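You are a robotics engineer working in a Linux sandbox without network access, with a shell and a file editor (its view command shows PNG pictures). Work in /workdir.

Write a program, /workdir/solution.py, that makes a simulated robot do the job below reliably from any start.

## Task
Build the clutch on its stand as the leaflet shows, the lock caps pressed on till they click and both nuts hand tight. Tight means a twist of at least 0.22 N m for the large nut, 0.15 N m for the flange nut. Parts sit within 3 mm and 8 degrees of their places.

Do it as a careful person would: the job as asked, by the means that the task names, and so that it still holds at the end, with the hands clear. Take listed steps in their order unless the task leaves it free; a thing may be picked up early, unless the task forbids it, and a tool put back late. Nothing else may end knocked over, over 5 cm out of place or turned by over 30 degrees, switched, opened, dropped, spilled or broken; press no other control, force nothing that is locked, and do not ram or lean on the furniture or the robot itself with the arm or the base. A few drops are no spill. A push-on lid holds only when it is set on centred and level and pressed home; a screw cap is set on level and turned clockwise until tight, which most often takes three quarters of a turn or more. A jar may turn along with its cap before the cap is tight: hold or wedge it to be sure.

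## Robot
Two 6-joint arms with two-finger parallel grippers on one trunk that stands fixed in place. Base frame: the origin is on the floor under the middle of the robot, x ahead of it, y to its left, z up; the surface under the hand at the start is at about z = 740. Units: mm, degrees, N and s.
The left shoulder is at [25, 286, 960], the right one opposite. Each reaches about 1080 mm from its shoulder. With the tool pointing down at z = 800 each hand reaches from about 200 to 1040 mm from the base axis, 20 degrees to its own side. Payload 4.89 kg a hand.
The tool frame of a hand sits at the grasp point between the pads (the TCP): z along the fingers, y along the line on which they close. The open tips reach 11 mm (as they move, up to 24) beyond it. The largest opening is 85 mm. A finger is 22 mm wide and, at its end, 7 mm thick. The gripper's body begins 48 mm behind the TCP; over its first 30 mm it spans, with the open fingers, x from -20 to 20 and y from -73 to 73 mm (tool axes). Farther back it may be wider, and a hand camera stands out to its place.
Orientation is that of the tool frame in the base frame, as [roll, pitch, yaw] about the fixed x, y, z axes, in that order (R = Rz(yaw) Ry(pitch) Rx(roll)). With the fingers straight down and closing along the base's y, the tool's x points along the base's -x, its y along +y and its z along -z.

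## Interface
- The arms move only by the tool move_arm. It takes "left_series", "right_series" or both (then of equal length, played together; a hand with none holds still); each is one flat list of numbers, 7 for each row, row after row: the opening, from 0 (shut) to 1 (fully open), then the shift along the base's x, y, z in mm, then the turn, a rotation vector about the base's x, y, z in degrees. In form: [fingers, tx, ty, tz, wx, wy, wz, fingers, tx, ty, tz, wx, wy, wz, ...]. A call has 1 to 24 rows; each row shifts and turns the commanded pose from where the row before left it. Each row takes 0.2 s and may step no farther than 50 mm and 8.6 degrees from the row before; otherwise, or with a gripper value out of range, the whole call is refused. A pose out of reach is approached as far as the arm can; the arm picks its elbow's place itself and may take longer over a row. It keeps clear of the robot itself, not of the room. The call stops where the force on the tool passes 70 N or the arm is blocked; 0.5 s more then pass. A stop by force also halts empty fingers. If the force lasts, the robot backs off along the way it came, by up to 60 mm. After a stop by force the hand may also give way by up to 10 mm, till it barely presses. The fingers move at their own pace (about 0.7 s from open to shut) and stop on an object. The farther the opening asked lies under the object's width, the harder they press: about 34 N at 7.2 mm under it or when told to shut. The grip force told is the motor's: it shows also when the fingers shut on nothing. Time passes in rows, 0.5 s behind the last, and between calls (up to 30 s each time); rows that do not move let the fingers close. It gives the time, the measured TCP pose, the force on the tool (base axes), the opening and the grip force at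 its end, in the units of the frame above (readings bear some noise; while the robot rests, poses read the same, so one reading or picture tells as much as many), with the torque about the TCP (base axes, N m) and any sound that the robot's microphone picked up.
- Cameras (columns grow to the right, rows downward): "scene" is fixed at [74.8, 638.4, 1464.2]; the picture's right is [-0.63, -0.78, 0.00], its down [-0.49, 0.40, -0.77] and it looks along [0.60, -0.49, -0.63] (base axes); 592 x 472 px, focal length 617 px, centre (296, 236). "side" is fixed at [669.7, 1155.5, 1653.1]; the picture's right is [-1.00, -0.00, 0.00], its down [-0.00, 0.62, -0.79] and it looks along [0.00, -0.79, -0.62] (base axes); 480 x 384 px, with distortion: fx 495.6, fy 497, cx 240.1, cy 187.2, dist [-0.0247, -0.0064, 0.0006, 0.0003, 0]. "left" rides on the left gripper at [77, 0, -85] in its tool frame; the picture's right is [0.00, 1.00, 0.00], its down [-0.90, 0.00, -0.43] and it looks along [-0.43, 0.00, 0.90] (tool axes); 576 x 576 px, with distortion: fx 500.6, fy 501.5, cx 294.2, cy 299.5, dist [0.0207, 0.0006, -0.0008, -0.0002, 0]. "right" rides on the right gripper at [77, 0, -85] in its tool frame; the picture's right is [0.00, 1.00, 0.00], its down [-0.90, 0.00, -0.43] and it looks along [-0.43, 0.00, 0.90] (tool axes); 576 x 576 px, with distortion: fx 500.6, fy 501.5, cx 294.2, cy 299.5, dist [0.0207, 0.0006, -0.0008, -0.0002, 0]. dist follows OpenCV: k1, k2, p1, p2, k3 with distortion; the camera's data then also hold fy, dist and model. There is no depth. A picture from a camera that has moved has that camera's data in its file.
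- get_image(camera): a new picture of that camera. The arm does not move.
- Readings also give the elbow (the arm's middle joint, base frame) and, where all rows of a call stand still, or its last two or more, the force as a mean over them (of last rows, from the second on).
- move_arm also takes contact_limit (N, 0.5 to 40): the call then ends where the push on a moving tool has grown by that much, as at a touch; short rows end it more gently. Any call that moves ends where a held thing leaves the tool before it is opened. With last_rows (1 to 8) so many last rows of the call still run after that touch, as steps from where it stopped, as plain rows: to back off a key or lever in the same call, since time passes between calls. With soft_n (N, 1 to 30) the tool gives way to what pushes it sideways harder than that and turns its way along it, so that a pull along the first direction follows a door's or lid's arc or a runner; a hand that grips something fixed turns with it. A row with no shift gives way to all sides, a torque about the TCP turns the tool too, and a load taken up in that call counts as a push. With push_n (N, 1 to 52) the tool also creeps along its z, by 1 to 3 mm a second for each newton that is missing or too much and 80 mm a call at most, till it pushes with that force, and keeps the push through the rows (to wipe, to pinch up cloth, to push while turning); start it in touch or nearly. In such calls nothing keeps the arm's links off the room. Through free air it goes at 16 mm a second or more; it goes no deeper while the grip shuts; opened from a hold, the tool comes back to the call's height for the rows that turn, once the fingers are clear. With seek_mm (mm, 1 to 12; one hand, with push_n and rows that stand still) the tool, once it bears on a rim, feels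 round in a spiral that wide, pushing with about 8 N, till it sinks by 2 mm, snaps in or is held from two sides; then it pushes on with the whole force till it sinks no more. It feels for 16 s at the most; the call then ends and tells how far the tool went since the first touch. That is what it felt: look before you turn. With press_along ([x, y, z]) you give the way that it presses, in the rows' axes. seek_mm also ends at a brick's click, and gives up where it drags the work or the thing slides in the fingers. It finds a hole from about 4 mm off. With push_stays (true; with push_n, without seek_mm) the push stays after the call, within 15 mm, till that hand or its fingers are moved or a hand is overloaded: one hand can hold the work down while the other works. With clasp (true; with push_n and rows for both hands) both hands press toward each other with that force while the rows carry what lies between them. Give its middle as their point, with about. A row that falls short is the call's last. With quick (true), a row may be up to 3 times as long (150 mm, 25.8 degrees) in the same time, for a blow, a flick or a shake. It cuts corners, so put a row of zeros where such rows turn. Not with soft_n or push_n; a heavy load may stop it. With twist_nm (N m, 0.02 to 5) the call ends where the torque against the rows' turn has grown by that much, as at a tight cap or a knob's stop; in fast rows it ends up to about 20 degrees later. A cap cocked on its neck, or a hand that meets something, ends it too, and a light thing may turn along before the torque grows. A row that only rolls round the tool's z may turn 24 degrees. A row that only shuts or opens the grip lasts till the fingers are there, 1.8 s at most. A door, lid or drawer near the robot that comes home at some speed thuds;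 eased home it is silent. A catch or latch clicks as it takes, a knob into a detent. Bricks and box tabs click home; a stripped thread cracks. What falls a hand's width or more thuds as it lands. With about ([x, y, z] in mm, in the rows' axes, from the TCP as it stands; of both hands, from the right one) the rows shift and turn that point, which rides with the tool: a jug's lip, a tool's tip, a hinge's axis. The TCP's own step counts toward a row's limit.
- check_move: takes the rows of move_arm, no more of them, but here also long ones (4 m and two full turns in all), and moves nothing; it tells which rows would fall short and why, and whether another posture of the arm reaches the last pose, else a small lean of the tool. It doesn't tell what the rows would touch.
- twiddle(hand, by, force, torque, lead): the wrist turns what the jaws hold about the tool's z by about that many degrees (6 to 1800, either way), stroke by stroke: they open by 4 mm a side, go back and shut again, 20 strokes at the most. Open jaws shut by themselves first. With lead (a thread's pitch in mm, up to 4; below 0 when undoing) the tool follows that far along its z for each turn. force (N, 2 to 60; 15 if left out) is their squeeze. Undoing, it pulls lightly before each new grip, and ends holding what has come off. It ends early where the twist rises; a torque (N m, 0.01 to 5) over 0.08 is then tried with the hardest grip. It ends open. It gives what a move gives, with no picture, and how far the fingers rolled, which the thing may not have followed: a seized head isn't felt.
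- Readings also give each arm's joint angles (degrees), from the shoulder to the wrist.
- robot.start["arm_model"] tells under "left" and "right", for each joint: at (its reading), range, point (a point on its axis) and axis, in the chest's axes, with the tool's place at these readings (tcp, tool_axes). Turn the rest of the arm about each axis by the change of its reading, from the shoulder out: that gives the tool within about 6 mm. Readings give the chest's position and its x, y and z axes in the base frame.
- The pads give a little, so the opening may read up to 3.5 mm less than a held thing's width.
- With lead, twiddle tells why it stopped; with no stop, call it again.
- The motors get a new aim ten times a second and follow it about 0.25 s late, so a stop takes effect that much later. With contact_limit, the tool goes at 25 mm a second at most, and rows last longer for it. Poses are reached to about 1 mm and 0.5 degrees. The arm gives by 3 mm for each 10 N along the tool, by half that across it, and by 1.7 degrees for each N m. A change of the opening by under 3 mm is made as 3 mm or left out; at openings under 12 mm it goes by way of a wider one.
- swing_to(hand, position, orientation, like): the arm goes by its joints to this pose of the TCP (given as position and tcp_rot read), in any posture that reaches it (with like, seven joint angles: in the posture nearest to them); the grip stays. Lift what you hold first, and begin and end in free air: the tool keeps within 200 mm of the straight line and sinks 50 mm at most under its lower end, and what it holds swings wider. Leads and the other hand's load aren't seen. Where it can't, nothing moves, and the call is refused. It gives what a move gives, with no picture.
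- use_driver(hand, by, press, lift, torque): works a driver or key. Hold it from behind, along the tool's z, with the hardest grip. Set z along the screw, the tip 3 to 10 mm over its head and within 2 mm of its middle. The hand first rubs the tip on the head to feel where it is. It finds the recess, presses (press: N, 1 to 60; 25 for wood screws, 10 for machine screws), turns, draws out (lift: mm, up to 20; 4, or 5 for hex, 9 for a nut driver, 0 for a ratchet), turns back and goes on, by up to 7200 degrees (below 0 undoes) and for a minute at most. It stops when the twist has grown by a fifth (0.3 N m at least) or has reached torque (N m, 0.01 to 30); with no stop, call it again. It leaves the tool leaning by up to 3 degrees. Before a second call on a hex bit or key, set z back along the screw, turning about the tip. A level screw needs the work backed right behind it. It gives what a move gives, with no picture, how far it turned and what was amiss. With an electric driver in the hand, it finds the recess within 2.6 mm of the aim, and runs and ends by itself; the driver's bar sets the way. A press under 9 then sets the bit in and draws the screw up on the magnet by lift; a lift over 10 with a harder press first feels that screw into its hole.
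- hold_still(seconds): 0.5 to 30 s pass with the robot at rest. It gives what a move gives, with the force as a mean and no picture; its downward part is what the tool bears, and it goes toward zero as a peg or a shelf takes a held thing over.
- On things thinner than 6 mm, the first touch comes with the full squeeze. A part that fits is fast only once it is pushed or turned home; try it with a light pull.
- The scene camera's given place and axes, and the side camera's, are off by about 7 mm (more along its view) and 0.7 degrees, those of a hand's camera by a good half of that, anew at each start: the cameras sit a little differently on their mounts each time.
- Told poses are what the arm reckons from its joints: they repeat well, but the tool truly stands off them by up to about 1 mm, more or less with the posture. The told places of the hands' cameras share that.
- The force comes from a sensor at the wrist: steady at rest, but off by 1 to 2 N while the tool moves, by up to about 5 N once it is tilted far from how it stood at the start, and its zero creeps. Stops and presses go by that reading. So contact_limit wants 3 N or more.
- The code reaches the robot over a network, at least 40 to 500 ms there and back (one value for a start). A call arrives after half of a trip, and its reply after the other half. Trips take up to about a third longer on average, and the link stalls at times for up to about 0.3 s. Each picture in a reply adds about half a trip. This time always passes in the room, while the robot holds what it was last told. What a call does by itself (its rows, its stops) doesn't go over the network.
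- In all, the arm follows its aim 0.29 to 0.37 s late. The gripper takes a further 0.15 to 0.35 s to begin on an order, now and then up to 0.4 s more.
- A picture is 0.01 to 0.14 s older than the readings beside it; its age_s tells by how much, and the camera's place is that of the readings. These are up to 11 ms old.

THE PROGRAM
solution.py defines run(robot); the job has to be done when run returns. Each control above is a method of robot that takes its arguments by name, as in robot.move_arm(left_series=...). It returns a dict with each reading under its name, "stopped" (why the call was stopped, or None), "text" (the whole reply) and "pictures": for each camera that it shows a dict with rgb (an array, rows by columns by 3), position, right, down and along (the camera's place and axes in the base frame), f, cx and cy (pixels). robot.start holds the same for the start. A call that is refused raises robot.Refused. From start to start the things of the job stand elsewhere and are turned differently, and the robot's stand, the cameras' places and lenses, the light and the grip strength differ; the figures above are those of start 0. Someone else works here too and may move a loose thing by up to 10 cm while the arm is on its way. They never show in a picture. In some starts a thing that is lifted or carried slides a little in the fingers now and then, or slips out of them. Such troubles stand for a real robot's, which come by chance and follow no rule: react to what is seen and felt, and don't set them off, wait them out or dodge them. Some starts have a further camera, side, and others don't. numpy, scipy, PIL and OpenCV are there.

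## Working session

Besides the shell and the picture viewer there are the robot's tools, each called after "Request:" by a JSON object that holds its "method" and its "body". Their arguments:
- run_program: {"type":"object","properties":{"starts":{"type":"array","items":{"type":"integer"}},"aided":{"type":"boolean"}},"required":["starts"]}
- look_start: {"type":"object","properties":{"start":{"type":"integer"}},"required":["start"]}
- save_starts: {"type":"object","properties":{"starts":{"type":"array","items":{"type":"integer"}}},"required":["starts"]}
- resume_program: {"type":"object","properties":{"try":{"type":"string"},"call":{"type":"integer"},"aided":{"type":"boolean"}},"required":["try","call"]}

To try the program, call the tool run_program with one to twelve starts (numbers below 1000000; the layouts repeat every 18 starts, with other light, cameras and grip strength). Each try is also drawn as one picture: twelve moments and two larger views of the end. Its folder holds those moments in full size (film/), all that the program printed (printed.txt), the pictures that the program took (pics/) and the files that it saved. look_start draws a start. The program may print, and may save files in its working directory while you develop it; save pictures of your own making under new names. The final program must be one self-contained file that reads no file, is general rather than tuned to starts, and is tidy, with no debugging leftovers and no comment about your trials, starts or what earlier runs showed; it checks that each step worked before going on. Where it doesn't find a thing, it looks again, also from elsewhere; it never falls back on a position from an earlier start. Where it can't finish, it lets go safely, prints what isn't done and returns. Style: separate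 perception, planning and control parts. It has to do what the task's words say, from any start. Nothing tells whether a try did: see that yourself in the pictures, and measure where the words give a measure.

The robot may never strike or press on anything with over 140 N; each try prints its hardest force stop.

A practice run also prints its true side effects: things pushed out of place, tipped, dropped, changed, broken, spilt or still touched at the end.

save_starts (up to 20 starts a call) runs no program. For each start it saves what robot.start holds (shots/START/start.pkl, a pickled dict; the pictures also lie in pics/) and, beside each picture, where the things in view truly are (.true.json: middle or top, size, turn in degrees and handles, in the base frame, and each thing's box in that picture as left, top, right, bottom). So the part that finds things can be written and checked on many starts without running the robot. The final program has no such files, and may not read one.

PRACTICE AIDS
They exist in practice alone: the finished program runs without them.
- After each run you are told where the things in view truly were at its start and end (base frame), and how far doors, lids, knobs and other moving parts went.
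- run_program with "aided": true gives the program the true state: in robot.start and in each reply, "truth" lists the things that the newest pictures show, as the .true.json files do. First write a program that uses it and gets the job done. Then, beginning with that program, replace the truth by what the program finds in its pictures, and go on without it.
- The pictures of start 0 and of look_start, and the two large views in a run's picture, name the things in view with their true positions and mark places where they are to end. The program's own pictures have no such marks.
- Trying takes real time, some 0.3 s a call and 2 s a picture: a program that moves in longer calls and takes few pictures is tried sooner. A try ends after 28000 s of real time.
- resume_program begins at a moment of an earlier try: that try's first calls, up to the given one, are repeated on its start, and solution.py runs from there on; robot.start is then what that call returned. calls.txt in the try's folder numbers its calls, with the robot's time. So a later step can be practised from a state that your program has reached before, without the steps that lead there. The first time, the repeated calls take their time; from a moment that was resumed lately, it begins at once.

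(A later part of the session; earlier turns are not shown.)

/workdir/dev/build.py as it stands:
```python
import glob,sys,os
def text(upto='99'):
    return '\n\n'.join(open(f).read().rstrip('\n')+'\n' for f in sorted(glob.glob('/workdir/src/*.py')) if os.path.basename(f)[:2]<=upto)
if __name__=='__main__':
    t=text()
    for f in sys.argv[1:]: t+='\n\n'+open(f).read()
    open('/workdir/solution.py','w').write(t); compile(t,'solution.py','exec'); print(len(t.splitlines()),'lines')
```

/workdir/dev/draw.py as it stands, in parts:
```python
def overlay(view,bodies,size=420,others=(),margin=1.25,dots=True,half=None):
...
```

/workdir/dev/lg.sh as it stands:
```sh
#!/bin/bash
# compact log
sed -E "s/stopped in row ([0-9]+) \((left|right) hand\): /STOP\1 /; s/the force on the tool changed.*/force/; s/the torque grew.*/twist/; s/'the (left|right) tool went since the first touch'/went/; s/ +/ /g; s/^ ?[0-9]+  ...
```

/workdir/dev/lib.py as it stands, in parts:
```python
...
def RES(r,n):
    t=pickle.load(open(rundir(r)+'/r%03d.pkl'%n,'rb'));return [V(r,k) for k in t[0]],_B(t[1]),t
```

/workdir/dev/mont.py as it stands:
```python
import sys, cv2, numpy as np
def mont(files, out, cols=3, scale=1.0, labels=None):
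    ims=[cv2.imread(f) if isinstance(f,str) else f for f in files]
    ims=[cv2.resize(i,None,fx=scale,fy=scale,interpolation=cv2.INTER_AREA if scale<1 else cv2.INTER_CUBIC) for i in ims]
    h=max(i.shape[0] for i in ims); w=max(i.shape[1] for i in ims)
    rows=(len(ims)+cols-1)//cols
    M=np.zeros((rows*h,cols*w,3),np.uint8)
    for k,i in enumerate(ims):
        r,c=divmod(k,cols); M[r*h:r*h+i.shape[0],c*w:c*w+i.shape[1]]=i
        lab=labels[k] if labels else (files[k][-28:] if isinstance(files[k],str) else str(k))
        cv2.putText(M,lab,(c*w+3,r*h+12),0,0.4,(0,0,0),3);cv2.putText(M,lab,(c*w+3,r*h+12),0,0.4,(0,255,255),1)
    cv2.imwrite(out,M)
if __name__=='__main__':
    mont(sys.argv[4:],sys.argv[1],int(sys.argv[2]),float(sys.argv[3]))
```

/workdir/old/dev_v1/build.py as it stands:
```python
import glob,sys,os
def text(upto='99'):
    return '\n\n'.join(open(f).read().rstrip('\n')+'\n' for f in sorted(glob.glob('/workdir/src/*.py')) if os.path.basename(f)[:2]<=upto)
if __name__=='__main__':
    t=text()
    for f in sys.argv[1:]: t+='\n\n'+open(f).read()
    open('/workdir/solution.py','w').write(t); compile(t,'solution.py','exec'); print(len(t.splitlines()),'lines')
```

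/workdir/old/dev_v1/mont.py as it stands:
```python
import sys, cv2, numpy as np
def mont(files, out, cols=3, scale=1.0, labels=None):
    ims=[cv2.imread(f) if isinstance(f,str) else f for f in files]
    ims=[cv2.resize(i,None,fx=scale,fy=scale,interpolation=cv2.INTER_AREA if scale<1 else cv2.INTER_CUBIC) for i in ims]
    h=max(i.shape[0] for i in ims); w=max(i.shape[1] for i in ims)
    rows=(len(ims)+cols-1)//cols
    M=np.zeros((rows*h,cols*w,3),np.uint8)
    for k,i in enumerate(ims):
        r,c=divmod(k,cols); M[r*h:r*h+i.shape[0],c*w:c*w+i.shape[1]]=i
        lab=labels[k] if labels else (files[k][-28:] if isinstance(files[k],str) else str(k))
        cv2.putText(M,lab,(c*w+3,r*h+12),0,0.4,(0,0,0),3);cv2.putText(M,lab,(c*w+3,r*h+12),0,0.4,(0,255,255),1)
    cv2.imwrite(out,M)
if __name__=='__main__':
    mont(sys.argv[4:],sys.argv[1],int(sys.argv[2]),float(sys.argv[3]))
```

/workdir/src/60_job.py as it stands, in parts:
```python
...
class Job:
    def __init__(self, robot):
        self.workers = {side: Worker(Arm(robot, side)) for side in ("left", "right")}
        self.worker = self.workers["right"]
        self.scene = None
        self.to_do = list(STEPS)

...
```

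Request:
{"method": "run_program", "body": {"starts": [0,5,9,11,2,17], "aided": true}}

```text
start 0: the program ran to its end; ended at 256 s after 105 calls; force stops 0; side effects: none; picture: runs/025_start0/film.png
truly, at the start (base frame, mm): clutch stand middle [687.0, -1.0, 787.0], turned -152.0 degrees; drive plate middle [782.0, 248.0, 777.0], turned -90.0 degrees; clutch drum middle [807.0, 406.0, 771.0], turned -166.0 degrees; retaining ring middle [641.0, 469.0, 753.0], turned 105.0 degrees; brass spacer middle [653.0, 130.0, 747.0], turned 169.0 degrees; thick washer middle [600.0, 280.0, 761.0], turned -90.0 degrees; clutch shoe middle [865.0, -162.0, 760.0], turned 56.0 degrees; rubber damper middle [581.0, -130.0, 746.0], turned 93.0 degrees; clutch spring middle [580.0, -351.0, 753.0], turned 173.0 degrees; clutch shoe middle [610.0, -263.0, 762.0], turned -126.0 degrees; rubber damper middle [717.0, -233.0, 755.0], turned -18.0 degrees; clutch spring middle [869.0, -277.0, 747.0], turned 29.0 degrees; clutch shoe middle [801.0, -409.0, 762.0], turned 53.0 degrees; rubber damper middle [711.0, -435.0, 746.0], turned 107.0 degrees; clutch spring middle [655.0, -131.0, 744.0], turned -164.0 degrees; large nut middle [686.0, 354.0, 754.0], turned -57.0 degrees
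truly, at the end (base frame, mm): clutch stand middle [687.0, -1.0, 787.0], turned -152.0 degrees; drive plate middle [782.0, 248.0, 777.0], turned -90.0 degrees; clutch drum middle [807.0, 406.0, 771.0], turned -166.0 degrees; retaining ring middle [641.0, 469.0, 753.0], turned 105.0 degrees; brass spacer middle [653.0, 130.0, 747.0], turned 169.0 degrees; thick washer middle [600.0, 280.0, 761.0], turned -90.0 degrees; clutch shoe middle [865.0, -162.0, 760.0], turned 56.0 degrees; clutch shoe middle [610.0, -263.0, 762.0], turned -126.0 degrees; rubber damper middle [717.0, -233.0, 755.0], turned -18.0 degrees; clutch spring middle [801.0, -275.0, 753.0], turned 30.0 degrees; clutch shoe middle [801.0, -409.0, 762.0], turned 53.0 degrees; clutch spring middle [736.0, -181.0, 753.0], turned -45.0 degrees; large nut middle [686.0, 354.0, 754.0], turned -57.0 degrees; flange nut middle [618.0, 227.0, 755.0], turned 87.0 degrees; lock cap middle [870.0, -314.0, 745.0], turned -67.0 degrees; shoe parts board middle [700.0, -280.0, 751.0], turned -90.0 degrees
  laying the spring down anew
ok spring 0.61
ok spring 0.74

start 5: the program crashed; ended at 14 s after 7 calls; force stops 0; side effects: none; picture: runs/025_start5/film.png
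truly, at the start (base frame, mm): clutch stand middle [603.0, -29.0, 787.0], turned 90.0 degrees; drive plate middle [740.0, 197.0, 777.0], turned -92.0 degrees; clutch drum middle [745.0, 341.0, 771.0], turned -92.0 degrees; retaining ring middle [597.0, 427.0, 752.0], turned 119.0 degrees; brass spacer middle [629.0, 78.0, 747.0], turned -62.0 degrees; thick washer middle [559.0, 234.0, 761.0], turned -92.0 degrees; clutch shoe middle [781.0, -242.0, 762.0], turned 170.0 degrees; rubber damper middle [640.0, -436.0, 755.0], turned -96.0 degrees; clutch spring middle [628.0, -202.0, 753.0], turned 145.0 degrees; clutch shoe middle [693.0, -275.0, 762.0], turned -122.0 degrees; rubber damper middle [578.0, -247.0, 755.0], turned 84.0 degrees; clutch spring middle [553.0, -339.0, 753.0], turned 31.0 degrees; clutch shoe middle [723.0, -437.0, 762.0], turned -45.0 degrees; rubber damper middle [645.0, -410.0, 755.0], turned -90.0 degrees; clutch spring middle [482.0, -348.0, 747.0], turned 129.0 degrees; large nut middle [584.0, 280.0, 754.0], turned 134.0 degrees
truly, at the end (base frame, mm): clutch stand middle [603.0, -29.0, 787.0], turned 90.0 degrees; drive plate middle [740.0, 197.0, 777.0], turned -92.0 degrees; clutch drum middle [745.0, 341.0, 771.0], turned -92.0 degrees; retaining ring middle [597.0, 427.0, 752.0], turned 119.0 degrees; brass spacer middle [629.0, 78.0, 747.0], turned -62.0 degrees; thick washer middle [559.0, 234.0, 761.0], turned -92.0 degrees; clutch shoe middle [781.0, -242.0, 762.0], turned 170.0 degrees; rubber damper middle [640.0, -436.0, 755.0], turned -96.0 degrees; clutch spring middle [628.0, -202.0, 753.0], turned 145.0 degrees; clutch shoe middle [693.0, -275.0, 762.0], turned -122.0 degrees; rubber damper middle [578.0,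 -247.0, 755.0], turned 84.0 degrees; clutch spring middle [553.0, -339.0, 753.0], turned 31.0 degrees; clutch shoe middle [723.0, -437.0, 762.0], turned -45.0 degrees; rubber damper middle [645.0, -410.0, 755.0], turned -90.0 degrees; clutch spring middle [482.0, -348.0, 747.0], turned 129.0 degrees; large nut middle [584.0, 280.0, 754.0], turned 134.0 degrees
Traceback (most recent call last):
  File "solution.py", line 2176, in run
    try: j.run()
         ~~~~~^^
  File "solution.py", line 2192, in _hard
    j.get_to_know_the_bench();sc=j.scene;todo=[];seen=[]
    ~~~~~~~~~~~~~~~~~~~~~~~^^
  File "solution.py", line 1885, in get_to_know_the_bench
    stand = self.calibrate(worker)
  File "solution.py", line 1902, in calibrate
    worker.travel(tool, LOOK_HEIGHT)
    ~~~~~~~~~~~~~^^^^^^^^^^^^^^^^^^^
  File "solution.py", line 1670, in travel
    self.go(*way, goal, rest=3)
    ~~~~~~~^^^^^^^^^^^^^^^^^^^^
  File "solution.py", line 1664, in go
    raise Setback("the arm did not get where it was sent")
<run_path>.Setback: the arm did not get where it was sent

start 9: the program ran to its end; ended at 407 s after 159 calls; force stops 0; side effects: none; picture: runs/025_start9/film.png
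truly, at the start (base frame, mm): clutch stand middle [669.0, 12.0, 787.0], turned 168.0 degrees; drive plate middle [714.0, 226.0, 777.0], turned -98.0 degrees; clutch drum middle [768.0, 361.0, 771.0], turned -101.0 degrees; retaining ring middle [625.0, 384.0, 754.0], turned 98.0 degrees; brass spacer middle [617.0, 185.0, 756.0], turned -57.0 degrees; thick washer middle [538.0, 281.0, 761.0], turned -98.0 degrees; clutch shoe middle [748.0, -155.0, 762.0], turned 66.0 degrees; rubber damper middle [541.0, -172.0, 755.0], turned 86.0 degrees; clutch spring middle [640.0, -131.0, 749.0], turned 121.0 degrees; clutch shoe middle [733.0, -315.0, 762.0], turned -44.0 degrees; rubber damper middle [731.0, -212.0, 755.0], turned -52.0 degrees; clutch spring middle [594.0, -250.0, 753.0], turned 79.0 degrees; clutch shoe middle [747.0, -395.0, 762.0], turned -95.0 degrees; rubber damper middle [661.0, -392.0, 755.0], turned -1.0 degrees; clutch spring middle [536.0, -405.0, 753.0], turned -131.0 degrees; large nut middle [612.0, 272.0, 754.0], turned -98.0 degrees
truly, at the end (base frame, mm): clutch stand middle [669.0, 12.0, 787.0], turned 168.0 degrees; drive plate middle [714.0, 226.0, 777.0], turned -98.0 degrees; clutch drum middle [768.0, 361.0, 771.0], turned -101.0 degrees; retaining ring middle [625.0, 384.0, 754.0], turned 98.0 degrees; brass spacer middle [617.0, 185.0, 756.0], turned -57.0 degrees; thick washer middle [538.0, 281.0, 761.0], turned -98.0 degrees; clutch shoe middle [748.0, -155.0, 762.0], turned 66.0 degrees; rubber damper middle [541.0, -172.0, 755.0], turned 86.0 degrees; clutch spring middle [630.0, -103.0, 744.0], turned 165.0 degrees; clutch shoe middle [733.0, -315.0, 762.0], turned -44.0 degrees; rubber damper middle [731.0, -212.0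, 755.0], turned -52.0 degrees; clutch spring middle [662.0, -230.0, 753.0], turned 143.0 degrees; clutch shoe middle [747.0, -395.0, 762.0], turned -95.0 degrees; rubber damper middle [661.0, -392.0, 755.0], turned -1.0 degrees; clutch spring middle [536.0, -405.0, 753.0], turned -131.0 degrees; large nut middle [612.0, 272.0, 754.0], turned -98.0 degrees
ok spring 0.71
the spring is not where it was
ok spring 0.59
  laying the lock cap down anew
ok lock cap 0.61

start 11: the program ran to its end; ended at 336 s after 141 calls; force stops 0; side effects: none; picture: runs/025_start11/film.png
truly, at the start (base frame, mm): clutch stand middle [707.0, 64.0, 787.0], turned -154.0 degrees; drive plate middle [682.0, 248.0, 777.0], turned -90.0 degrees; clutch drum middle [760.0, 431.0, 768.0], turned 96.0 degrees; retaining ring middle [480.0, 432.0, 754.0], turned -20.0 degrees; brass spacer middle [552.0, 135.0, 747.0], turned 142.0 degrees; thick washer middle [500.0, 280.0, 761.0], turned -90.0 degrees; clutch shoe middle [611.0, -134.0, 761.0], turned 26.0 degrees; rubber damper middle [435.0, -226.0, 746.0], turned 115.0 degrees; clutch spring middle [454.0, -164.0, 753.0], turned -75.0 degrees; clutch shoe middle [467.0, -284.0, 762.0], turned 4.0 degrees; rubber damper middle [679.0, -233.0, 755.0], turned -73.0 degrees; clutch spring middle [537.0, -311.0, 756.0], turned 78.0 degrees; clutch shoe middle [666.0, -385.0, 762.0], turned 104.0 degrees; rubber damper middle [595.0, -360.0, 755.0], turned -90.0 degrees; clutch spring middle [767.0, -365.0, 744.0], turned -92.0 degrees; large nut middle [575.0, 280.0, 754.0], turned -90.0 degrees
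truly, at the end (base frame, mm): clutch stand middle [707.0, 64.0, 787.0], turned -154.0 degrees; drive plate middle [682.0, 248.0, 777.0], turned -90.0 degrees; clutch drum middle [760.0, 431.0, 768.0], turned 96.0 degrees; retaining ring middle [480.0, 432.0, 754.0], turned -20.0 degrees; brass spacer middle [552.0, 135.0, 747.0], turned 142.0 degrees; thick washer middle [500.0, 280.0, 761.0], turned -90.0 degrees; clutch shoe middle [611.0, -134.0, 761.0], turned 26.0 degrees; clutch spring middle [454.0, -164.0, 753.0], turned -75.0 degrees; clutch shoe middle [467.0, -284.0, 762.0], turned 4.0 degrees; rubber damper middle [679.0, -233.0, 755.0], turned -72.0 degrees; clutch spring middle [537.0, -311.0, 756.0], turned 78.0 degrees; clutch shoe middle [666.0, -385.0, 762.0], turned 104.0 degrees; rubber damper middle [595.0, -360.0, 755.0], turned -90.0 degrees; clutch spring middle [670.0, -295.0, 753.0], turned -154.0 degrees; large nut middle [575.0, 280.0, 754.0], turned -90.0 degrees; flange nut middle [478.0, 212.0, 755.0], turned 56.0 degrees
  laying the damper down anew
ok damper 0.65
  laying the lock cap down anew
ok spring 0.66
ok lock cap 0.62

start 2: the program crashed; ended at 16 s after 7 calls; force stops 0; side effects: none; picture: runs/025_start2/film.png
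truly, at the start (base frame, mm): clutch stand middle [549.0, -54.0, 787.0], turned -73.0 degrees; drive plate middle [632.0, 198.0, 777.0], turned -90.0 degrees; clutch drum middle [662.0, 361.0, 771.0], turned -114.0 degrees; retaining ring middle [480.0, 377.0, 754.0], turned 57.0 degrees; brass spacer middle [619.0, 68.0, 747.0], turned 68.0 degrees; thick washer middle [450.0, 230.0, 761.0], turned -90.0 degrees; clutch shoe middle [636.0, -238.0, 762.0], turned -90.0 degrees; rubber damper middle [690.0, -181.0, 746.0], turned -67.0 degrees; clutch spring middle [494.0, -469.0, 753.0], turned 33.0 degrees; clutch shoe middle [670.0, -296.0, 762.0], turned 83.0 degrees; rubber damper middle [538.0, -269.0, 755.0], turned -124.0 degrees; clutch spring middle [572.0, -338.0, 753.0], turned -107.0 degrees; clutch shoe middle [625.0, -507.0, 753.0], turned -104.0 degrees; rubber damper middle [616.0, -428.0, 755.0], turned -25.0 degrees; clutch spring middle [421.0, -193.0, 753.0], turned -142.0 degrees; large nut middle [532.0, 193.0, 754.0], turned -35.0 degrees
truly, at the end (base frame, mm): clutch stand middle [549.0, -54.0, 787.0], turned -73.0 degrees; drive plate middle [632.0, 198.0, 777.0], turned -90.0 degrees; clutch drum middle [662.0, 361.0, 771.0], turned -114.0 degrees; retaining ring middle [480.0, 377.0, 754.0], turned 57.0 degrees; brass spacer middle [619.0, 68.0, 747.0], turned 68.0 degrees; thick washer middle [450.0, 230.0, 761.0], turned -90.0 degrees; clutch shoe middle [636.0, -238.0, 762.0], turned -90.0 degrees; rubber damper middle [690.0, -181.0, 746.0], turned -67.0 degrees; clutch spring middle [494.0, -469.0, 753.0], turned 33.0 degrees; clutch shoe middle [670.0, -296.0, 762.0], turned 83.0 degrees; clutch shoe middle [625.0, -507.0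, 753.0], turned -104.0 degrees; clutch spring middle [421.0, -193.0, 753.0], turned -142.0 degrees; large nut middle [532.0, 193.0, 754.0], turned -35.0 degrees; flange nut middle [401.0, 181.0, 755.0], turned -12.0 degrees; clutch leaflet middle [855.0, -41.0, 873.0], turned -90.0 degrees; shoe parts board middle [550.0, -330.0, 751.0], turned -90.0 degrees
Traceback (most recent call last):
  File "solution.py", line 2176, in run
    try: j.run()
         ~~~~~^^
  File "solution.py", line 2192, in _hard
    j.get_to_know_the_bench();sc=j.scene;todo=[];seen=[]
    ~~~~~~~~~~~~~~~~~~~~~~~^^
  File "solution.py", line 1885, in get_to_know_the_bench
    stand = self.calibrate(worker)
  File "solution.py", line 1902, in calibrate
    worker.travel(tool, LOOK_HEIGHT)
    ~~~~~~~~~~~~~^^^^^^^^^^^^^^^^^^^
  File "solution.py", line 1670, in travel
    self.go(*way, goal, rest=3)
    ~~~~~~~^^^^^^^^^^^^^^^^^^^^
  File "solution.py", line 1664, in go
    raise Setback("the arm did not get where it was sent")
<run_path>.Setback: the arm did not get where it was sent

start 17: the program ran to its end; ended at 941 s after 325 calls; force stops 0; side effects: none; picture: runs/025_start17/film.png
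truly, at the start (base frame, mm): clutch stand middle [689.0, -13.0, 787.0], turned -5.0 degrees; drive plate middle [682.0, 248.0, 777.0], turned -90.0 degrees; clutch drum middle [691.0, 416.0, 771.0], turned -166.0 degrees; retaining ring middle [468.0, 405.0, 754.0], turned -24.0 degrees; brass spacer middle [575.0, 215.0, 756.0], turned -90.0 degrees; thick washer middle [500.0, 280.0, 761.0], turned -90.0 degrees; clutch shoe middle [760.0, -191.0, 762.0], turned 92.0 degrees; rubber damper middle [686.0, -172.0, 755.0], turned -80.0 degrees; clutch spring middle [633.0, -171.0, 753.0], turned -11.0 degrees; clutch shoe middle [686.0, -273.0, 762.0], turned -90.0 degrees; rubber damper middle [768.0, -322.0, 746.0], turned -109.0 degrees; clutch spring middle [456.0, -326.0, 753.0], turned 57.0 degrees; clutch shoe middle [668.0, -430.0, 761.0], turned -150.0 degrees; rubber damper middle [590.0, -381.0, 755.0], turned -72.0 degrees; clutch spring middle [467.0, -434.0, 747.0], turned -127.0 degrees; large nut middle [575.0, 280.0, 754.0], turned -90.0 degrees
truly, at the end (base frame, mm): clutch stand middle [689.0, -13.0, 787.0], turned -5.0 degrees; drive plate middle [682.0, 248.0, 777.0], turned -90.0 degrees; clutch drum middle [691.0, 416.0, 771.0], turned -166.0 degrees; retaining ring middle [468.0, 405.0, 754.0], turned -24.0 degrees; brass spacer middle [575.0, 215.0, 756.0], turned -90.0 degrees; thick washer middle [500.0, 280.0, 761.0], turned -90.0 degrees; clutch shoe middle [760.0, -191.0, 762.0], turned 92.0 degrees; rubber damper middle [686.0, -172.0, 755.0], turned -80.0 degrees; clutch spring middle [633.0, -171.0, 753.0], turned -11.0 degrees; clutch shoe middle [686.0, -273.0, 762.0], turned -90.0 degrees; rubber damper middle [768.0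, -322.0, 746.0], turned -109.0 degrees; clutch spring middle [456.0, -326.0, 753.0], turned 56.0 degrees; clutch shoe middle [557.0, -35.0, 753.0], turned -87.0 degrees; rubber damper middle [590.0, -381.0, 755.0], turned -72.0 degrees; clutch spring middle [653.0, -373.0, 753.0], turned -45.0 degrees; large nut middle [575.0, 280.0, 754.0], turned -90.0 degrees
ok shoe 0.75
ok spring 0.84
  laying the lock cap down anew
ok lock cap 0.68
  laying the flange nut down anew
ok flange nut 0.69
```

```bash
cd /workdir; tail -qn1 runs/025*/log.txt
```

```text
 322  256 c105 END 06:38:29
 414  336 c141 END 06:39:27
1129  941 c325 END 06:51:19
 531  407 c159 END 06:41:58
```

```bash
cd /workdir; cat runs/025_start5/calls.txt; for s in 0 9 11 17; do echo == $s; W=135 dev/lg.sh 025_start$s | sed -n '4,$p' | head -75; done
```

```text
1 3.2 s move_arm
2 3.2 s get_image
3 8.0 s move_arm
4 8.0 s get_image
5 11.3 s move_arm
6 11.4 s get_image
7 13.9 s move_arm
== 0
shoe 0.79; shoe 0.77; shoe 0.71; spring 0.71; spring 0.65; spring 0.50; damper 0.75; damper 0.73; damper 0.72; lock cap 0.80; lock cap 
102 c49 HARD spring c(655.0 -131.4 744.25) yaw -164.4 tilt 60.0 s 0.71 None
102 c49 HARD spring c(870.3 -276.3 747.09) yaw 34.4 tilt 0.0 s 0.50 3.925048800830581
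102 c49 STEP spring
143 c54 rec [52, 54] spring c(654.9 -131.3 743.76) yaw -164.4 tilt 58.6 s 0.78 d [-0.13 0.07 -0.49] gap -0.5
143 c54 >> laying the spring down anew
143 c54 take spring w 45 gap 4 cost 8.1 spare 1.5 lean 0 yaw -86 held [-4.5 0. 18.46]
156 c59 grip 40.2 -> 45.2 [654.2 -127.02 762.47] [-0.2 -0.1 0.3]
156 c60 hold 60 s 0.68 moved [-0.28 -0.09 -0. ] [0. -0. -1.53] w 45.2
183 c70 rec [68, 70] spring c(735.6 -179.2 752.34) yaw -8.1 tilt 2.2 s 0.60 d [-0.37 1.18 -2.93] gap -0.9
183 c70 take spring w 46 gap 10 cost 1.2 spare 0.5 lean 2 yaw 82 held [0. 0. 19.29]
199 c76 grip 41.0 -> 46.0 [735.3 -178.12 771.67] [0.2 0.2 0.3]
199 c77 hold 77 s 0.54 moved [-0.16 0.04 -0. ] [0. -0. -0.38] w 46.0
204 c80 hold 80 s 0.61 moved [-0.22 0.01 -0. ] [0. -0. -0.23] w 46.0
217 c86 STEP spring
225 c90 rec [88, 90] spring c(869.1 -277.4 746.26) yaw 29.1 tilt 10.2 s 0.73 d [-1.18 -1.08 -0.84] gap -0.0
225 c90 take spring w 9 gap 10 cost 4.0 spare 0.1 lean 10 yaw 29 held [7.5 0. 22.35]
238 c95 grip 4.0 -> 9.0 [879. -272.02 768.17] [0.4 -0.7 0.9]
238 c96 hold 96 s 0.69 moved [-0.56 0.14 -0. ] [-0. -0. 0.24] w 9.0
243 c99 hold 99 s 0.74 moved [0.11 0. 0. ] [-0. 0. 0.11] w 9.0
256 c105 END 06:38:29
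== 9
shoe 0.78; shoe 0.76; shoe 0.74; spring 0.66; spring 0.64; spring 0.58; damper 0.73; damper 0.73; damper 0.69; lock cap 0.72; lock cap 
97 c49 HARD spring c(639.6 -130.4 748.60) yaw 120.5 tilt 20.3 s 0.64 4.183858756582393
97 c49 HARD spring c(594.0 -249.8 753.10) yaw 79.2 tilt 0.0 s 0.58 2.6973147862999953
97 c49 HARD lock cap c(513.8 -255.1 753.75) yaw -3.9 tilt 79.5 s 0.62 None
97 c49 STEP spring
138 c54 rec [52, 54] spring c(639.7 -130.4 749.01) yaw 119.0 tilt 22.7 s 0.75 d [0.07 0.02 0.41] gap 1.2
138 c54 take spring w 9 gap 10 cost 4.2 spare 1.6 lean 0 yaw -59 held [-13.5 0. 20.87]
152 c60 grip 4.0 -> 9.2 [632.78 -119.65 769.6 ] [0.1 0.1 0.3]
152 c61 hold 61 s 0.65 moved [0.15 -0.05 0. ] [0. 0. -0.47] w 9.2
156 c64 hold 64 s 0.71 moved [0.12 0.05 0. ] [0. 0. 0.05] w 9.2
170 c70 STEP spring
177 c74 rec [72, 74] spring c(594.4 -249.6 752.83) yaw 79.0 tilt 0.0 s 0.64 d [0.17 0.3 -0.28] gap 0.3
177 c74 take spring w 46 gap 6 cost 2.6 spare 1.5 lean 0 yaw -15 held [-0. -0. 18.35]
191 c76 >> the spring is not where it was
200 c81 rec [79, 81] spring c(601.7 -260.7 750.29) yaw 70.8 tilt 90.0 s 0.01 d [7.35 -11.12 -2.53] gap -3.3
215 c85 rec [83, 85] spring c(567.2 -311.2 753.32) yaw 79.2 tilt 0.0 s 0.62 d [0. 0.14 -0.4 ] gap 0.8
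215 c85 take spring w 46 gap 10 cost 1.4 spare 1.5 lean 0 yaw -19 held [-1.5 0. 18.39]
231 c90 grip 40.6 -> 45.6 [565.48 -310.85 772.3 ] [0.3 -0.3 0.3]
231 c91 hold 91 s 0.53 moved [-0.09 -0.22 0. ] [0. -0. -0.67] w 45.6
235 c94 hold 94 s 0.59 moved [-0.06 -0.05 -0. ] [0. -0. -0.14] w 45.6
244 c97 send {cl: 5} p [661.38 -230.75 772.1 ] roll 39.5 F [0.2 -0.4 0.6] T [0.02 -0.02 0.03] w 45.6 STOP10 force
248 c100 STEP lock cap
256 c104 rec [102, 104] lock cap c(514.6 -256.0 753.97) yaw -5.7 tilt 68.6 s 0.41 d [-1.4 0.7 -2.44] gap -1.1
321 c124 rec [122, 124] lock cap c(514.8 -242.0 751.58) yaw -5.5 tilt 72.8 s 0.42 d [-0.63 -0.45 -0.78] gap -3.3
337 c128 rec [126, 128] lock cap c(610.4 -424.6 743.55) yaw -99.0 tilt 90.0 s 0.56 d [0.32 -0.56 -1.52] gap -1.8
337 c128 >> laying the lock cap down anew
337 c128 take lock cap w 12 gap 10 cost 4.7 spare 2.5 lean 0 yaw 81 held [-10.5 -0. 20.01]
349 c133 grip 2.0 -> 11.6 [608.58 -433.05 764.3 ] [-0.1 0.1 0. ]
349 c134 hold 134 s 0.64 moved [-0.35 -0.09 -0. ] [0. 0. -0.19] w 11.6
373 c144 rec [142, 144] lock cap c(647.2 -338.1 752.37) yaw 152.6 tilt 0.0 s 0.75 d [1.06 3.59 -1.78] gap 0.4
373 c144 take lock cap w 12 gap 10 cost 0.0 spare 0.8 lean 0 yaw -12 held [0.01 0. 24.2 ]
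389 c149 grip 2.0 -> 11.6 [647.28 -337.75 776.4 ] [0.2 0. 0.2]
389 c150 hold 150 s 0.62 moved [0.2 -0.08 0. ] [-0. -0. 0.] w 11.6
393 c153 hold 153 s 0.61 moved [-0.04 -0.03 0. ] [0. -0. 0.] w 11.6
402 c156 send {cl: 5} p [646.28 -342.35 776.6 ] roll -69.2 F [0.2 -0.1 0.1] T [0.02 -0.02 0. ] w 11.6 STOP10 force
407 c159 END 06:41:58
== 11
shoe 0.79; shoe 0.78; shoe 0.78; spring 0.73; spring 0.72; spring 0.58; damper 0.73; damper 0.69; damper 0.59; lock cap 0.78; lock cap 
101 c49 HARD damper c(434.4 -226.3 746.34) yaw -155.3 tilt 90.0 s 0.59 None
101 c49 HARD spring c(767.2 -364.2 744.79) yaw 87.9 tilt 22.9 s 0.73 None
101 c49 HARD lock cap c(761.5 -333.5 744.63) yaw -3.8 tilt 0.0 s 0.72 6.949202664843094
101 c49 STEP damper
141 c54 rec [52, 54] damper c(434.6 -226.1 746.19) yaw 24.8 tilt 90.0 s 0.62 d [0.25 0.18 -0.15] gap -0.1
141 c54 >> laying the damper down anew
141 c54 take damper w 12 gap 4 cost 6.9 spare 2.5 lean 0 yaw 25 held [-9. 0. 20.01]
155 c59 grip 7.0 -> 11.2 [426.08 -230.22 766.34] [-0.3 -0.1 0. ]
155 c60 hold 60 s 0.41 moved [-0.04 0.03 -0. ] [0. 0. 0.07] w 11.2
183 c71 rec [69, 71] damper c(506.9 -208.5 755.78) yaw 16.5 tilt 0.0 s 0.74 d [-1.87 2.51 -1.4 ] gap 0.8
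183 c71 take damper w 12 gap 10 cost 0.0 spare 4.0 lean 0 yaw 16 held [-0.01 0. 21.5 ]
197 c76 grip 7.0 -> 11.6 [507.28 -208.42 777.54] [-0.1 0.4 -0.4]
197 c77 hold 77 s 0.61 moved [-0.68 0.06 -0. ] [0. 0. 0.] w 11.6
201 c80 hold 80 s 0.65 moved [-0.07 0.02 0. ] [0. 0. 0.] w 11.6
210 c83 send {cl: 5} p [508.88 -211.32 776.74] roll 35.7 F [0. 0.5 0.1] T [-0.08 0.02 0.02] w 11.6 STOP10 force
215 c86 STEP spring
224 c90 rec [88, 90] spring c(766.8 -364.3 745.15) yaw 87.6 tilt 25.4 s 0.81 d [-0.44 -0.1 0.36] gap 0.3
236 c94 rec [92, 94] lock cap c(761.9 -333.6 744.61) yaw -87.9 tilt 0.0 s 0.77 d [0.24 0.3 0.29] gap 0.3
236 c94 >> laying the lock cap down anew
236 c94 take lock cap w 12 gap 4 cost 7.5 spare 0.1 lean 10 yaw 2 held [7.5 -0.01 24.87]
248 c99 grip 2.0 -> 11.6 [764.58 -334.32 770.74] [-0.7 -0.9 1.5]
248 c100 hold 100 s 0.44 moved [-0.77 0.1 -0. ] [-0. -0. 0.02] w 11.6
256 c103 send {cl: 5} p [718.38 -324.72 780.04] roll -28.0 F [0.1 -0.1 0.4] T [0. 0. 0.05] w 11.6 STOP10 force
268 c109 rec [107, 109] spring c(769.8 -364.0 745.52) yaw 87.8 tilt 0.0 s 0.80 d [2.77 -0.02 0.08] gap 0.7
268 c109 take spring w 46 gap 10 cost 0.3 spare 1.5 lean 0 yaw -2 held [1.5 0. 18.34]
279 c114 grip 41.0 -> 45.9 [770.88 -365.12 763.64] [0.4 -0.2 -0.5]
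279 c115 hold 115 s 0.61 moved [0.1 0.01 0. ] [0. -0. -0.98] w 45.9
284 c118 hold 118 s 0.66 moved [-0.04 -0.01 0. ] [0. -0. -0.09] w 45.9
289 c120 send {} p [669.48 -292.42 793.64] roll -29.6 F [-0.1 -0.2 -0.7] T [0.02 -0.01 0.03] w 40.9 STOP9 the held thing left the tool;
292 c122 STEP lock cap
301 c126 rec [124, 126] lock cap c(716.0 -322.7 753.72) yaw 149.4 tilt 0.0 s 0.77 d [-0.09 0.3 0.04] gap 0.8
301 c126 take lock cap w 12 gap 10 cost 0.0 spare 0.8 lean 0 yaw -1 held [0.01 0. 24.2 ]
317 c131 grip 2.0 -> 11.6 [715.98 -324.12 778.04] [0.2 0.3 -0.2]
317 c132 hold 132 s 0.63 moved [0.15 0.1 0. ] [0. -0. -0.] w 11.6
321 c135 hold 135 s 0.62 moved [-0.03 0.07 0. ] [0. -0. -0.] w 11.6
336 c141 END 06:39:27
== 17
shoe 0.78; shoe 0.75; shoe 0.74; spring 0.75; spring 0.66; spring 0.51; damper 0.74; damper 0.72; damper 0.67; lock cap 0.74; lock cap 
102 c49 HARD shoe c(667.1 -429.5 760.30) yaw -149.3 tilt 11.8 s 0.74 0.6813358805167623
102 c49 HARD spring c(468.0 -435.8 741.26) yaw 48.2 tilt 0.0 s 0.75 4.445713734724924
102 c49 HARD lock cap c(510.9 -111.3 742.97) yaw -87.6 tilt 90.0 s 0.58 None
102 c49 HARD flange nut c(439.4 265.6 752.14) yaw 25.4 tilt 42.2 s 0.72 None
102 c49 STEP shoe
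144 c54 rec [52, 54] shoe c(666.9 -429.5 760.95) yaw -149.4 tilt 12.0 s 0.84 d [-0.15 0.05 0.65] gap 2.2
144 c54 take shoe w 31 gap 10 cost 0.7 spare 1.6 lean 8 yaw -60 held [-1.92 3.8 20.86]
155 c59 grip 21.4 -> 31.6 [659.76 -428.36 782.06] [0.4 -1.3 0.4]
155 c60 hold 60 s 0.75 moved [0.65 -0.02 0.63] [-1.17 0.36 -3.3 ] w 31.6
160 c63 hold 63 s 0.75 moved [0.03 0.01 -0.04] [-0.02 0.05 -0.05] w 31.6
176 c69 STEP spring
185 c73 rec [71, 73] spring c(466.1 -434.3 746.62) yaw 53.3 tilt 11.6 s 0.80 d [-1.87 1.48 5.36] gap 1.1
185 c73 take spring w 9 gap 10 cost 5.2 spare 1.5 lean 5 yaw -127 held [15. 0. 20.98]
196 c78 grip 4.0 -> 9.2 [456.26 -448.06 765.76] [-0.3 -0.1 0.6]
196 c79 hold 79 s 0.77 moved [-0. -0.03 0. ] [-0. 0. -0.03] w 9.2
201 c82 hold 82 s 0.84 moved [0.05 -0.02 0. ] [-0. 0. 0.08] w 9.2
217 c88 STEP lock cap
225 c92 rec [90, 92] lock cap c(510.7 -111.5 744.09) yaw -82.8 tilt 90.0 s 0.53 d [-0.2 -0.21 1.12] gap -0.9
239 c96 rec [94, 96] lock cap c(456.1 -230.4 755.40) yaw -176.9 tilt 90.0 s 0.31 d [4.32 -4.74 3.42] gap 1.8
269 c104 rec [102, 104] lock cap c(451.2 -289.9 752.35) yaw -88.0 tilt 90.0 s 0.38 d [-4.29 3.05 0.29] gap -1.2
286 c108 rec [106, 108] lock cap c(377.8 -412.1 743.41) yaw 91.2 tilt 90.0 s 0.33 d [-1.96 6.3 0.25] gap -1.6
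300 c112 rec [110, 112] lock cap c(388.1 -294.4 746.66) yaw 0.0 tilt 68.1 s 0.35 d [-8.25 -1.05 3.25] gap 0.6
314 c116 rec [114, 116] lock cap c(394.9 -112.9 742.04) yaw -179.0 tilt 83.7 s 0.30 d [-1.29 0.62 -1.06] gap -3.3
326 c120 rec [118, 120] lock cap c(510.6 -111.5 743.26) yaw -83.7 tilt 90.0 s 0.55 d [-0.65 0.25 -1.12] gap -1.7
337 c124 rec [122, 124] lock cap c(396.9 -164.6 745.68) yaw -179.6 tilt 80.3 s 0.34 d [1.44 4.57 2.65] gap 0.1
351 c128 rec [126, 128] lock cap c(393.8 26.3 740.85) yaw -0.3 tilt 73.9 s 0.30 d [-2.57 1.94 -1.92] gap -5.0
366 c132 rec [130, 132] lock cap c(453.0 -264.7 753.80) yaw 0.1 tilt 97.9 s 0.42 d [-0.31 3.71 3.32] gap -0.2
381 c136 rec [134, 136] lock cap c(378.3 -400.7 743.04) yaw 91.2 tilt 90.0 s 0.31 d [-6.7 -2.42 0.25] gap -1.9
433 c153 rec [151, 153] lock cap c(669.1 589.5 745.53) yaw 1.5 tilt 90.0 s 0.48 d [0.42 -2.21 2.32] gap 0.6
448 c157 rec [155, 157] lock cap c(927.3 80.2 742.72) yaw -123.5 tilt 95.6 s 0.22 d [-7.63 2.31 -0.26] gap -2.5
468 c162 rec [160, 162] lock cap c(907.5 -83.0 743.34) yaw -44.4 tilt 90.0 s 0.34 d [5.59 3.84 -0. ] gap -1.6
478 c166 rec [164, 166] lock cap c(863.9 -4.9 748.58) yaw 7.8 tilt 70.0 s 0.44 d [-0.45 1.47 0.63] gap 2.6
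491 c170 rec [168, 170] lock cap c(883.2 -137.9 743.13) yaw -175.8 tilt 108.4 s 0.35 d [-0.25 -0.05 -0.78] gap -2.5
508 c175 rec [173, 175] lock cap c(439.5 429.0 743.22) yaw -178.0 tilt 71.3 s 0.24 d [0.26 -1.35 0.39] gap -2.7
522 c179 rec [177, 179] lock cap c(389.3 300.9 741.88) yaw 0.8 tilt 65.9 s 0.23 d [3.95 -1.57 -1.41] gap -4.2
538 c183 rec [181, 183] lock cap c(850.6 210.5 747.50) yaw -98.3 tilt 85.2 s 0.41 d [-2.84 -3.39 4.52] gap 2.2
551 c187 rec [185, 187] lock cap c(837.6 216.0 745.90) yaw 106.4 tilt 83.9 s 0.43 d [-1.46 1.51 0.9 ] gap 0.5
590 c200 rec [198, 200] lock cap c(451.5 -258.1 750.58) yaw -92.7 tilt 90.0 s 0.36 d [-3.57 -5.42 -1.72] gap -3.0
607 c204 rec [202, 204] lock cap c(391.4 -380.8 742.93) yaw 1.1 tilt 90.0 s 0.23 d [-3.31 3.93 -0.15] gap -2.0
622 c208 rec [206, 208] lock cap c(448.9 -310.0 751.88) yaw 0.6 tilt 93.1 s 0.41 d [1.26 -1.96 -3.04] gap -1.9
638 c212 rec [210, 212] lock cap c(371.7 -426.8 742.89) yaw -92.7 tilt 81.8 s 0.28 d [0.51 2.3 -0.48] gap -2.6
653 c216 rec [214, 216] lock cap c(450.0 -253.9 752.04) yaw 176.2 tilt 90.0 s 0.39 d [2.08 -7.53 -2.2 ] gap -1.5
668 c220 rec [218, 220] lock cap c(452.9 -300.1 751.98) yaw 173.7 tilt 90.0 s 0.42 d [4.89 -1.9 0. ] gap -1.6
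682 c224 rec [222, 224] lock cap c(382.3 -415.0 742.22) yaw 111.3 tilt 0.0 s 0.21 d [-11.91 6.65 -0.63] gap -0.8
694 c228 rec [226, 228] lock cap c(329.2 -281.2 742.96) yaw -89.1 tilt 90.0 s 0.24 d [2. 4.73 -0.28] gap -2.0
709 c232 rec [230, 232] lock cap c(397.0 -50.1 743.57) yaw -179.5 tilt 74.7 s 0.28 d [0.6 -0.09 0.64] gap -2.2
722 c236 rec [234, 236] lock cap c(352.9 -196.7 746.35) yaw -178.8 tilt 90.0 s 0.32 d [-3.88 3.54 3.29] gap 1.4
732 c240 rec [238, 240] lock cap c(451.2 -275.7 752.78) yaw -2.1 tilt 77.5 s 0.48 d [-0.18 0.1 0.72] gap -1.5
745 c244 rec [242, 244] lock cap c(397.2 -93.5 744.74) yaw -179.3 tilt 75.4 s 0.29 d [0.11 1.43 1.64] gap -1.0
755 c248 rec [246, 248] lock cap c(510.7 -111.3 743.76) yaw -83.8 tilt 90.0 s 0.54 d [-0.37 0.41 -0.97] gap -1.2
768 c252 rec [250, 252] lock cap c(396.4 -250.6 748.28) yaw -178.1 tilt 90.0 s 0.40 d [3.4 4.18 5.31] gap 3.3
781 c256 rec [254, 256] lock cap c(393.0 -68.1 739.98) yaw -0.4 tilt 70.5 s 0.32 d [-2.95 1.34 -3. ] gap -6.0
791 c260 rec [258, 260] lock cap c(511.1 -111.4 743.19) yaw -86.7 tilt 90.0 s 0.56 d [0.44 0.15 -0.07] gap -1.8
791 c260 >> laying the lock cap down anew
791 c260 take lock cap w 12 gap 10 cost 2.0 spare 2.5 lean 0 yaw 93 held [-7.5 -0. 20.01]
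805 c265 grip 2.0 -> 11.5 [511.66 -117.86 763.76] [0.5 -1. 0.5]
805 c266 hold 266 s 0.75 moved [-0.3 -0.04 -0. ] [-0. 0. 0.03] w 11.5
829 c275 rec [273, 275] lock cap c(506.2 -113.5 742.78) yaw -145.6 tilt 0.0 s 0.74 d [-2.63 2.59 -3.08] gap -0.2
829 c275 take lock cap w 12 gap 10 cost 0.1 spare 0.8 lean 0 yaw 4 held [0.01 -0. 24.2 ]
840 c280 grip 2.0 -> 12.0 [505.86 -112.56 766.56] [0.3 -0.4 0.5]
840 c281 hold 281 s 0.71 moved [-0.58 -0.04 -0. ] [0. -0. 0.] w 12.0
845 c284 hold 284 s 0.68 moved [-0.01 -0.03 0. ] [0. -0. 0.] w 12.0
855 c287 send {cl: 5} p [508.26 -116.86 766.66] roll 70.2 F [0.7 -0.3 0.6] T [0.04 0.11 0. ] w 12.0 STOP10 force
860 c290 STEP flange nut
873 c295 rec [293, 295] flange nut c(439.5 265.6 751.59) yaw 26.5 tilt 43.1 s 0.75 d [0.01 -0. 0.04] gap -0.3
873 c295 >> laying the flange nut down anew
873 c295 take flange nut w 19 gap 10 cost 2.2 spare 3.3 lean 25 yaw 23 held [-0.38 -0. 23.04]
887 c300 grip 8.8 -> 18.8 [429.34 269.75 772.71] [-0.7 -0.6 0.7]
887 c301 hold 301 s 0.69 moved [0.07 -0.06 0. ] [0. -0. 0.26] w 18.8
898 c304 send {cl: 5} p [532.24 328.65 777.01] roll -28.5 F [1.4 0.3 0.1] T [-0.03 0.19 0.11] w 18.8 STOP10 force
910 c310 rec [308, 310] flange nut c(525.1 332.5 754.34) yaw -30.4 tilt 0.0 s 0.76 d [-0.03 -0.1 -0.34] gap 0.3
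910 c310 take flange nut w 19 gap 10 cost 0.2 spare 5.0 lean 0 yaw 30 held [-0. -0. 21.88]
922 c315 grip 8.8 -> 18.8 [525.24 332.85 777.01] [0.4 0. -0.2]
922 c316 hold 316 s 0.72 moved [-0.07 -0.03 0. ] [-0. -0. -0.16] w 18.8
```

```bash
cd /workdir/dev; ls ../runs/025_start2/film; python3 mont.py /tmp/a.png 2 1 $(ls ../runs/025_start2/film/* | tail -1) $(ls ../runs/025_start5/film/* | tail -1)
```

```text
00_0s.png
01_0s.png
02_9s.png
03_9s.png
04_9s.png
05_9s.png
06_16s.png
07_16s.png
08_16s.png
09_16s.png
10_16s.png
11_16s.png
```

View /tmp/a.png

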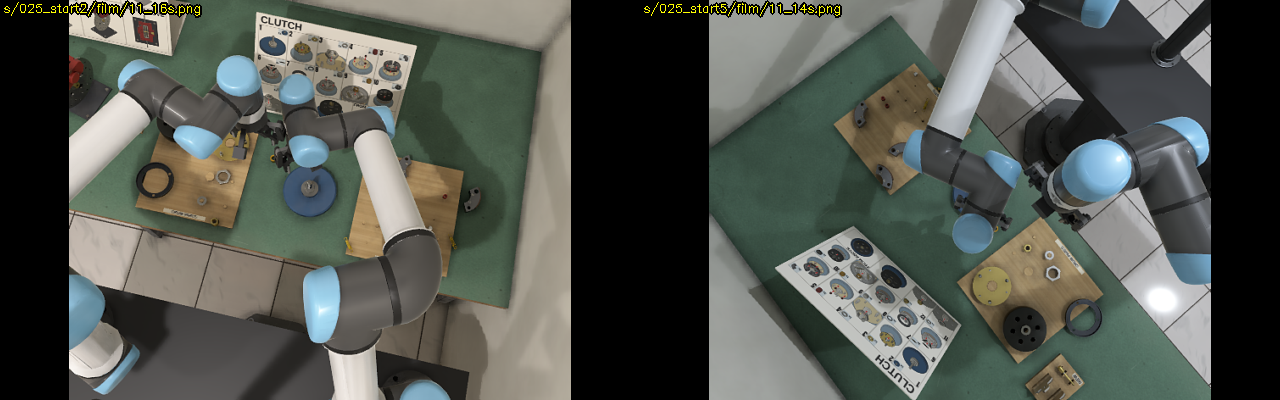

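```bash
cd /workdir/dev; sed -i 's/        self.worker = self.workers\["right"\]/        self.worker = self.workers["left"]/' ../src/60_job.py; cat > t1.py <<'E'
from lib import *
I=[]
for R,n in (((25,9),102),((25,9),122),((25,9),126),((25,17),90)):
    vs,b,_=RES(R,n)
    I+=[overlay(v,[b],260,dots=d,margin=1.8) for v in vs for d in(0,1)]
mont(I,'/tmp/a.png',4)
E
OMP_NUM_THREADS=1 python3 t1.py
```

```text
(no output)
```

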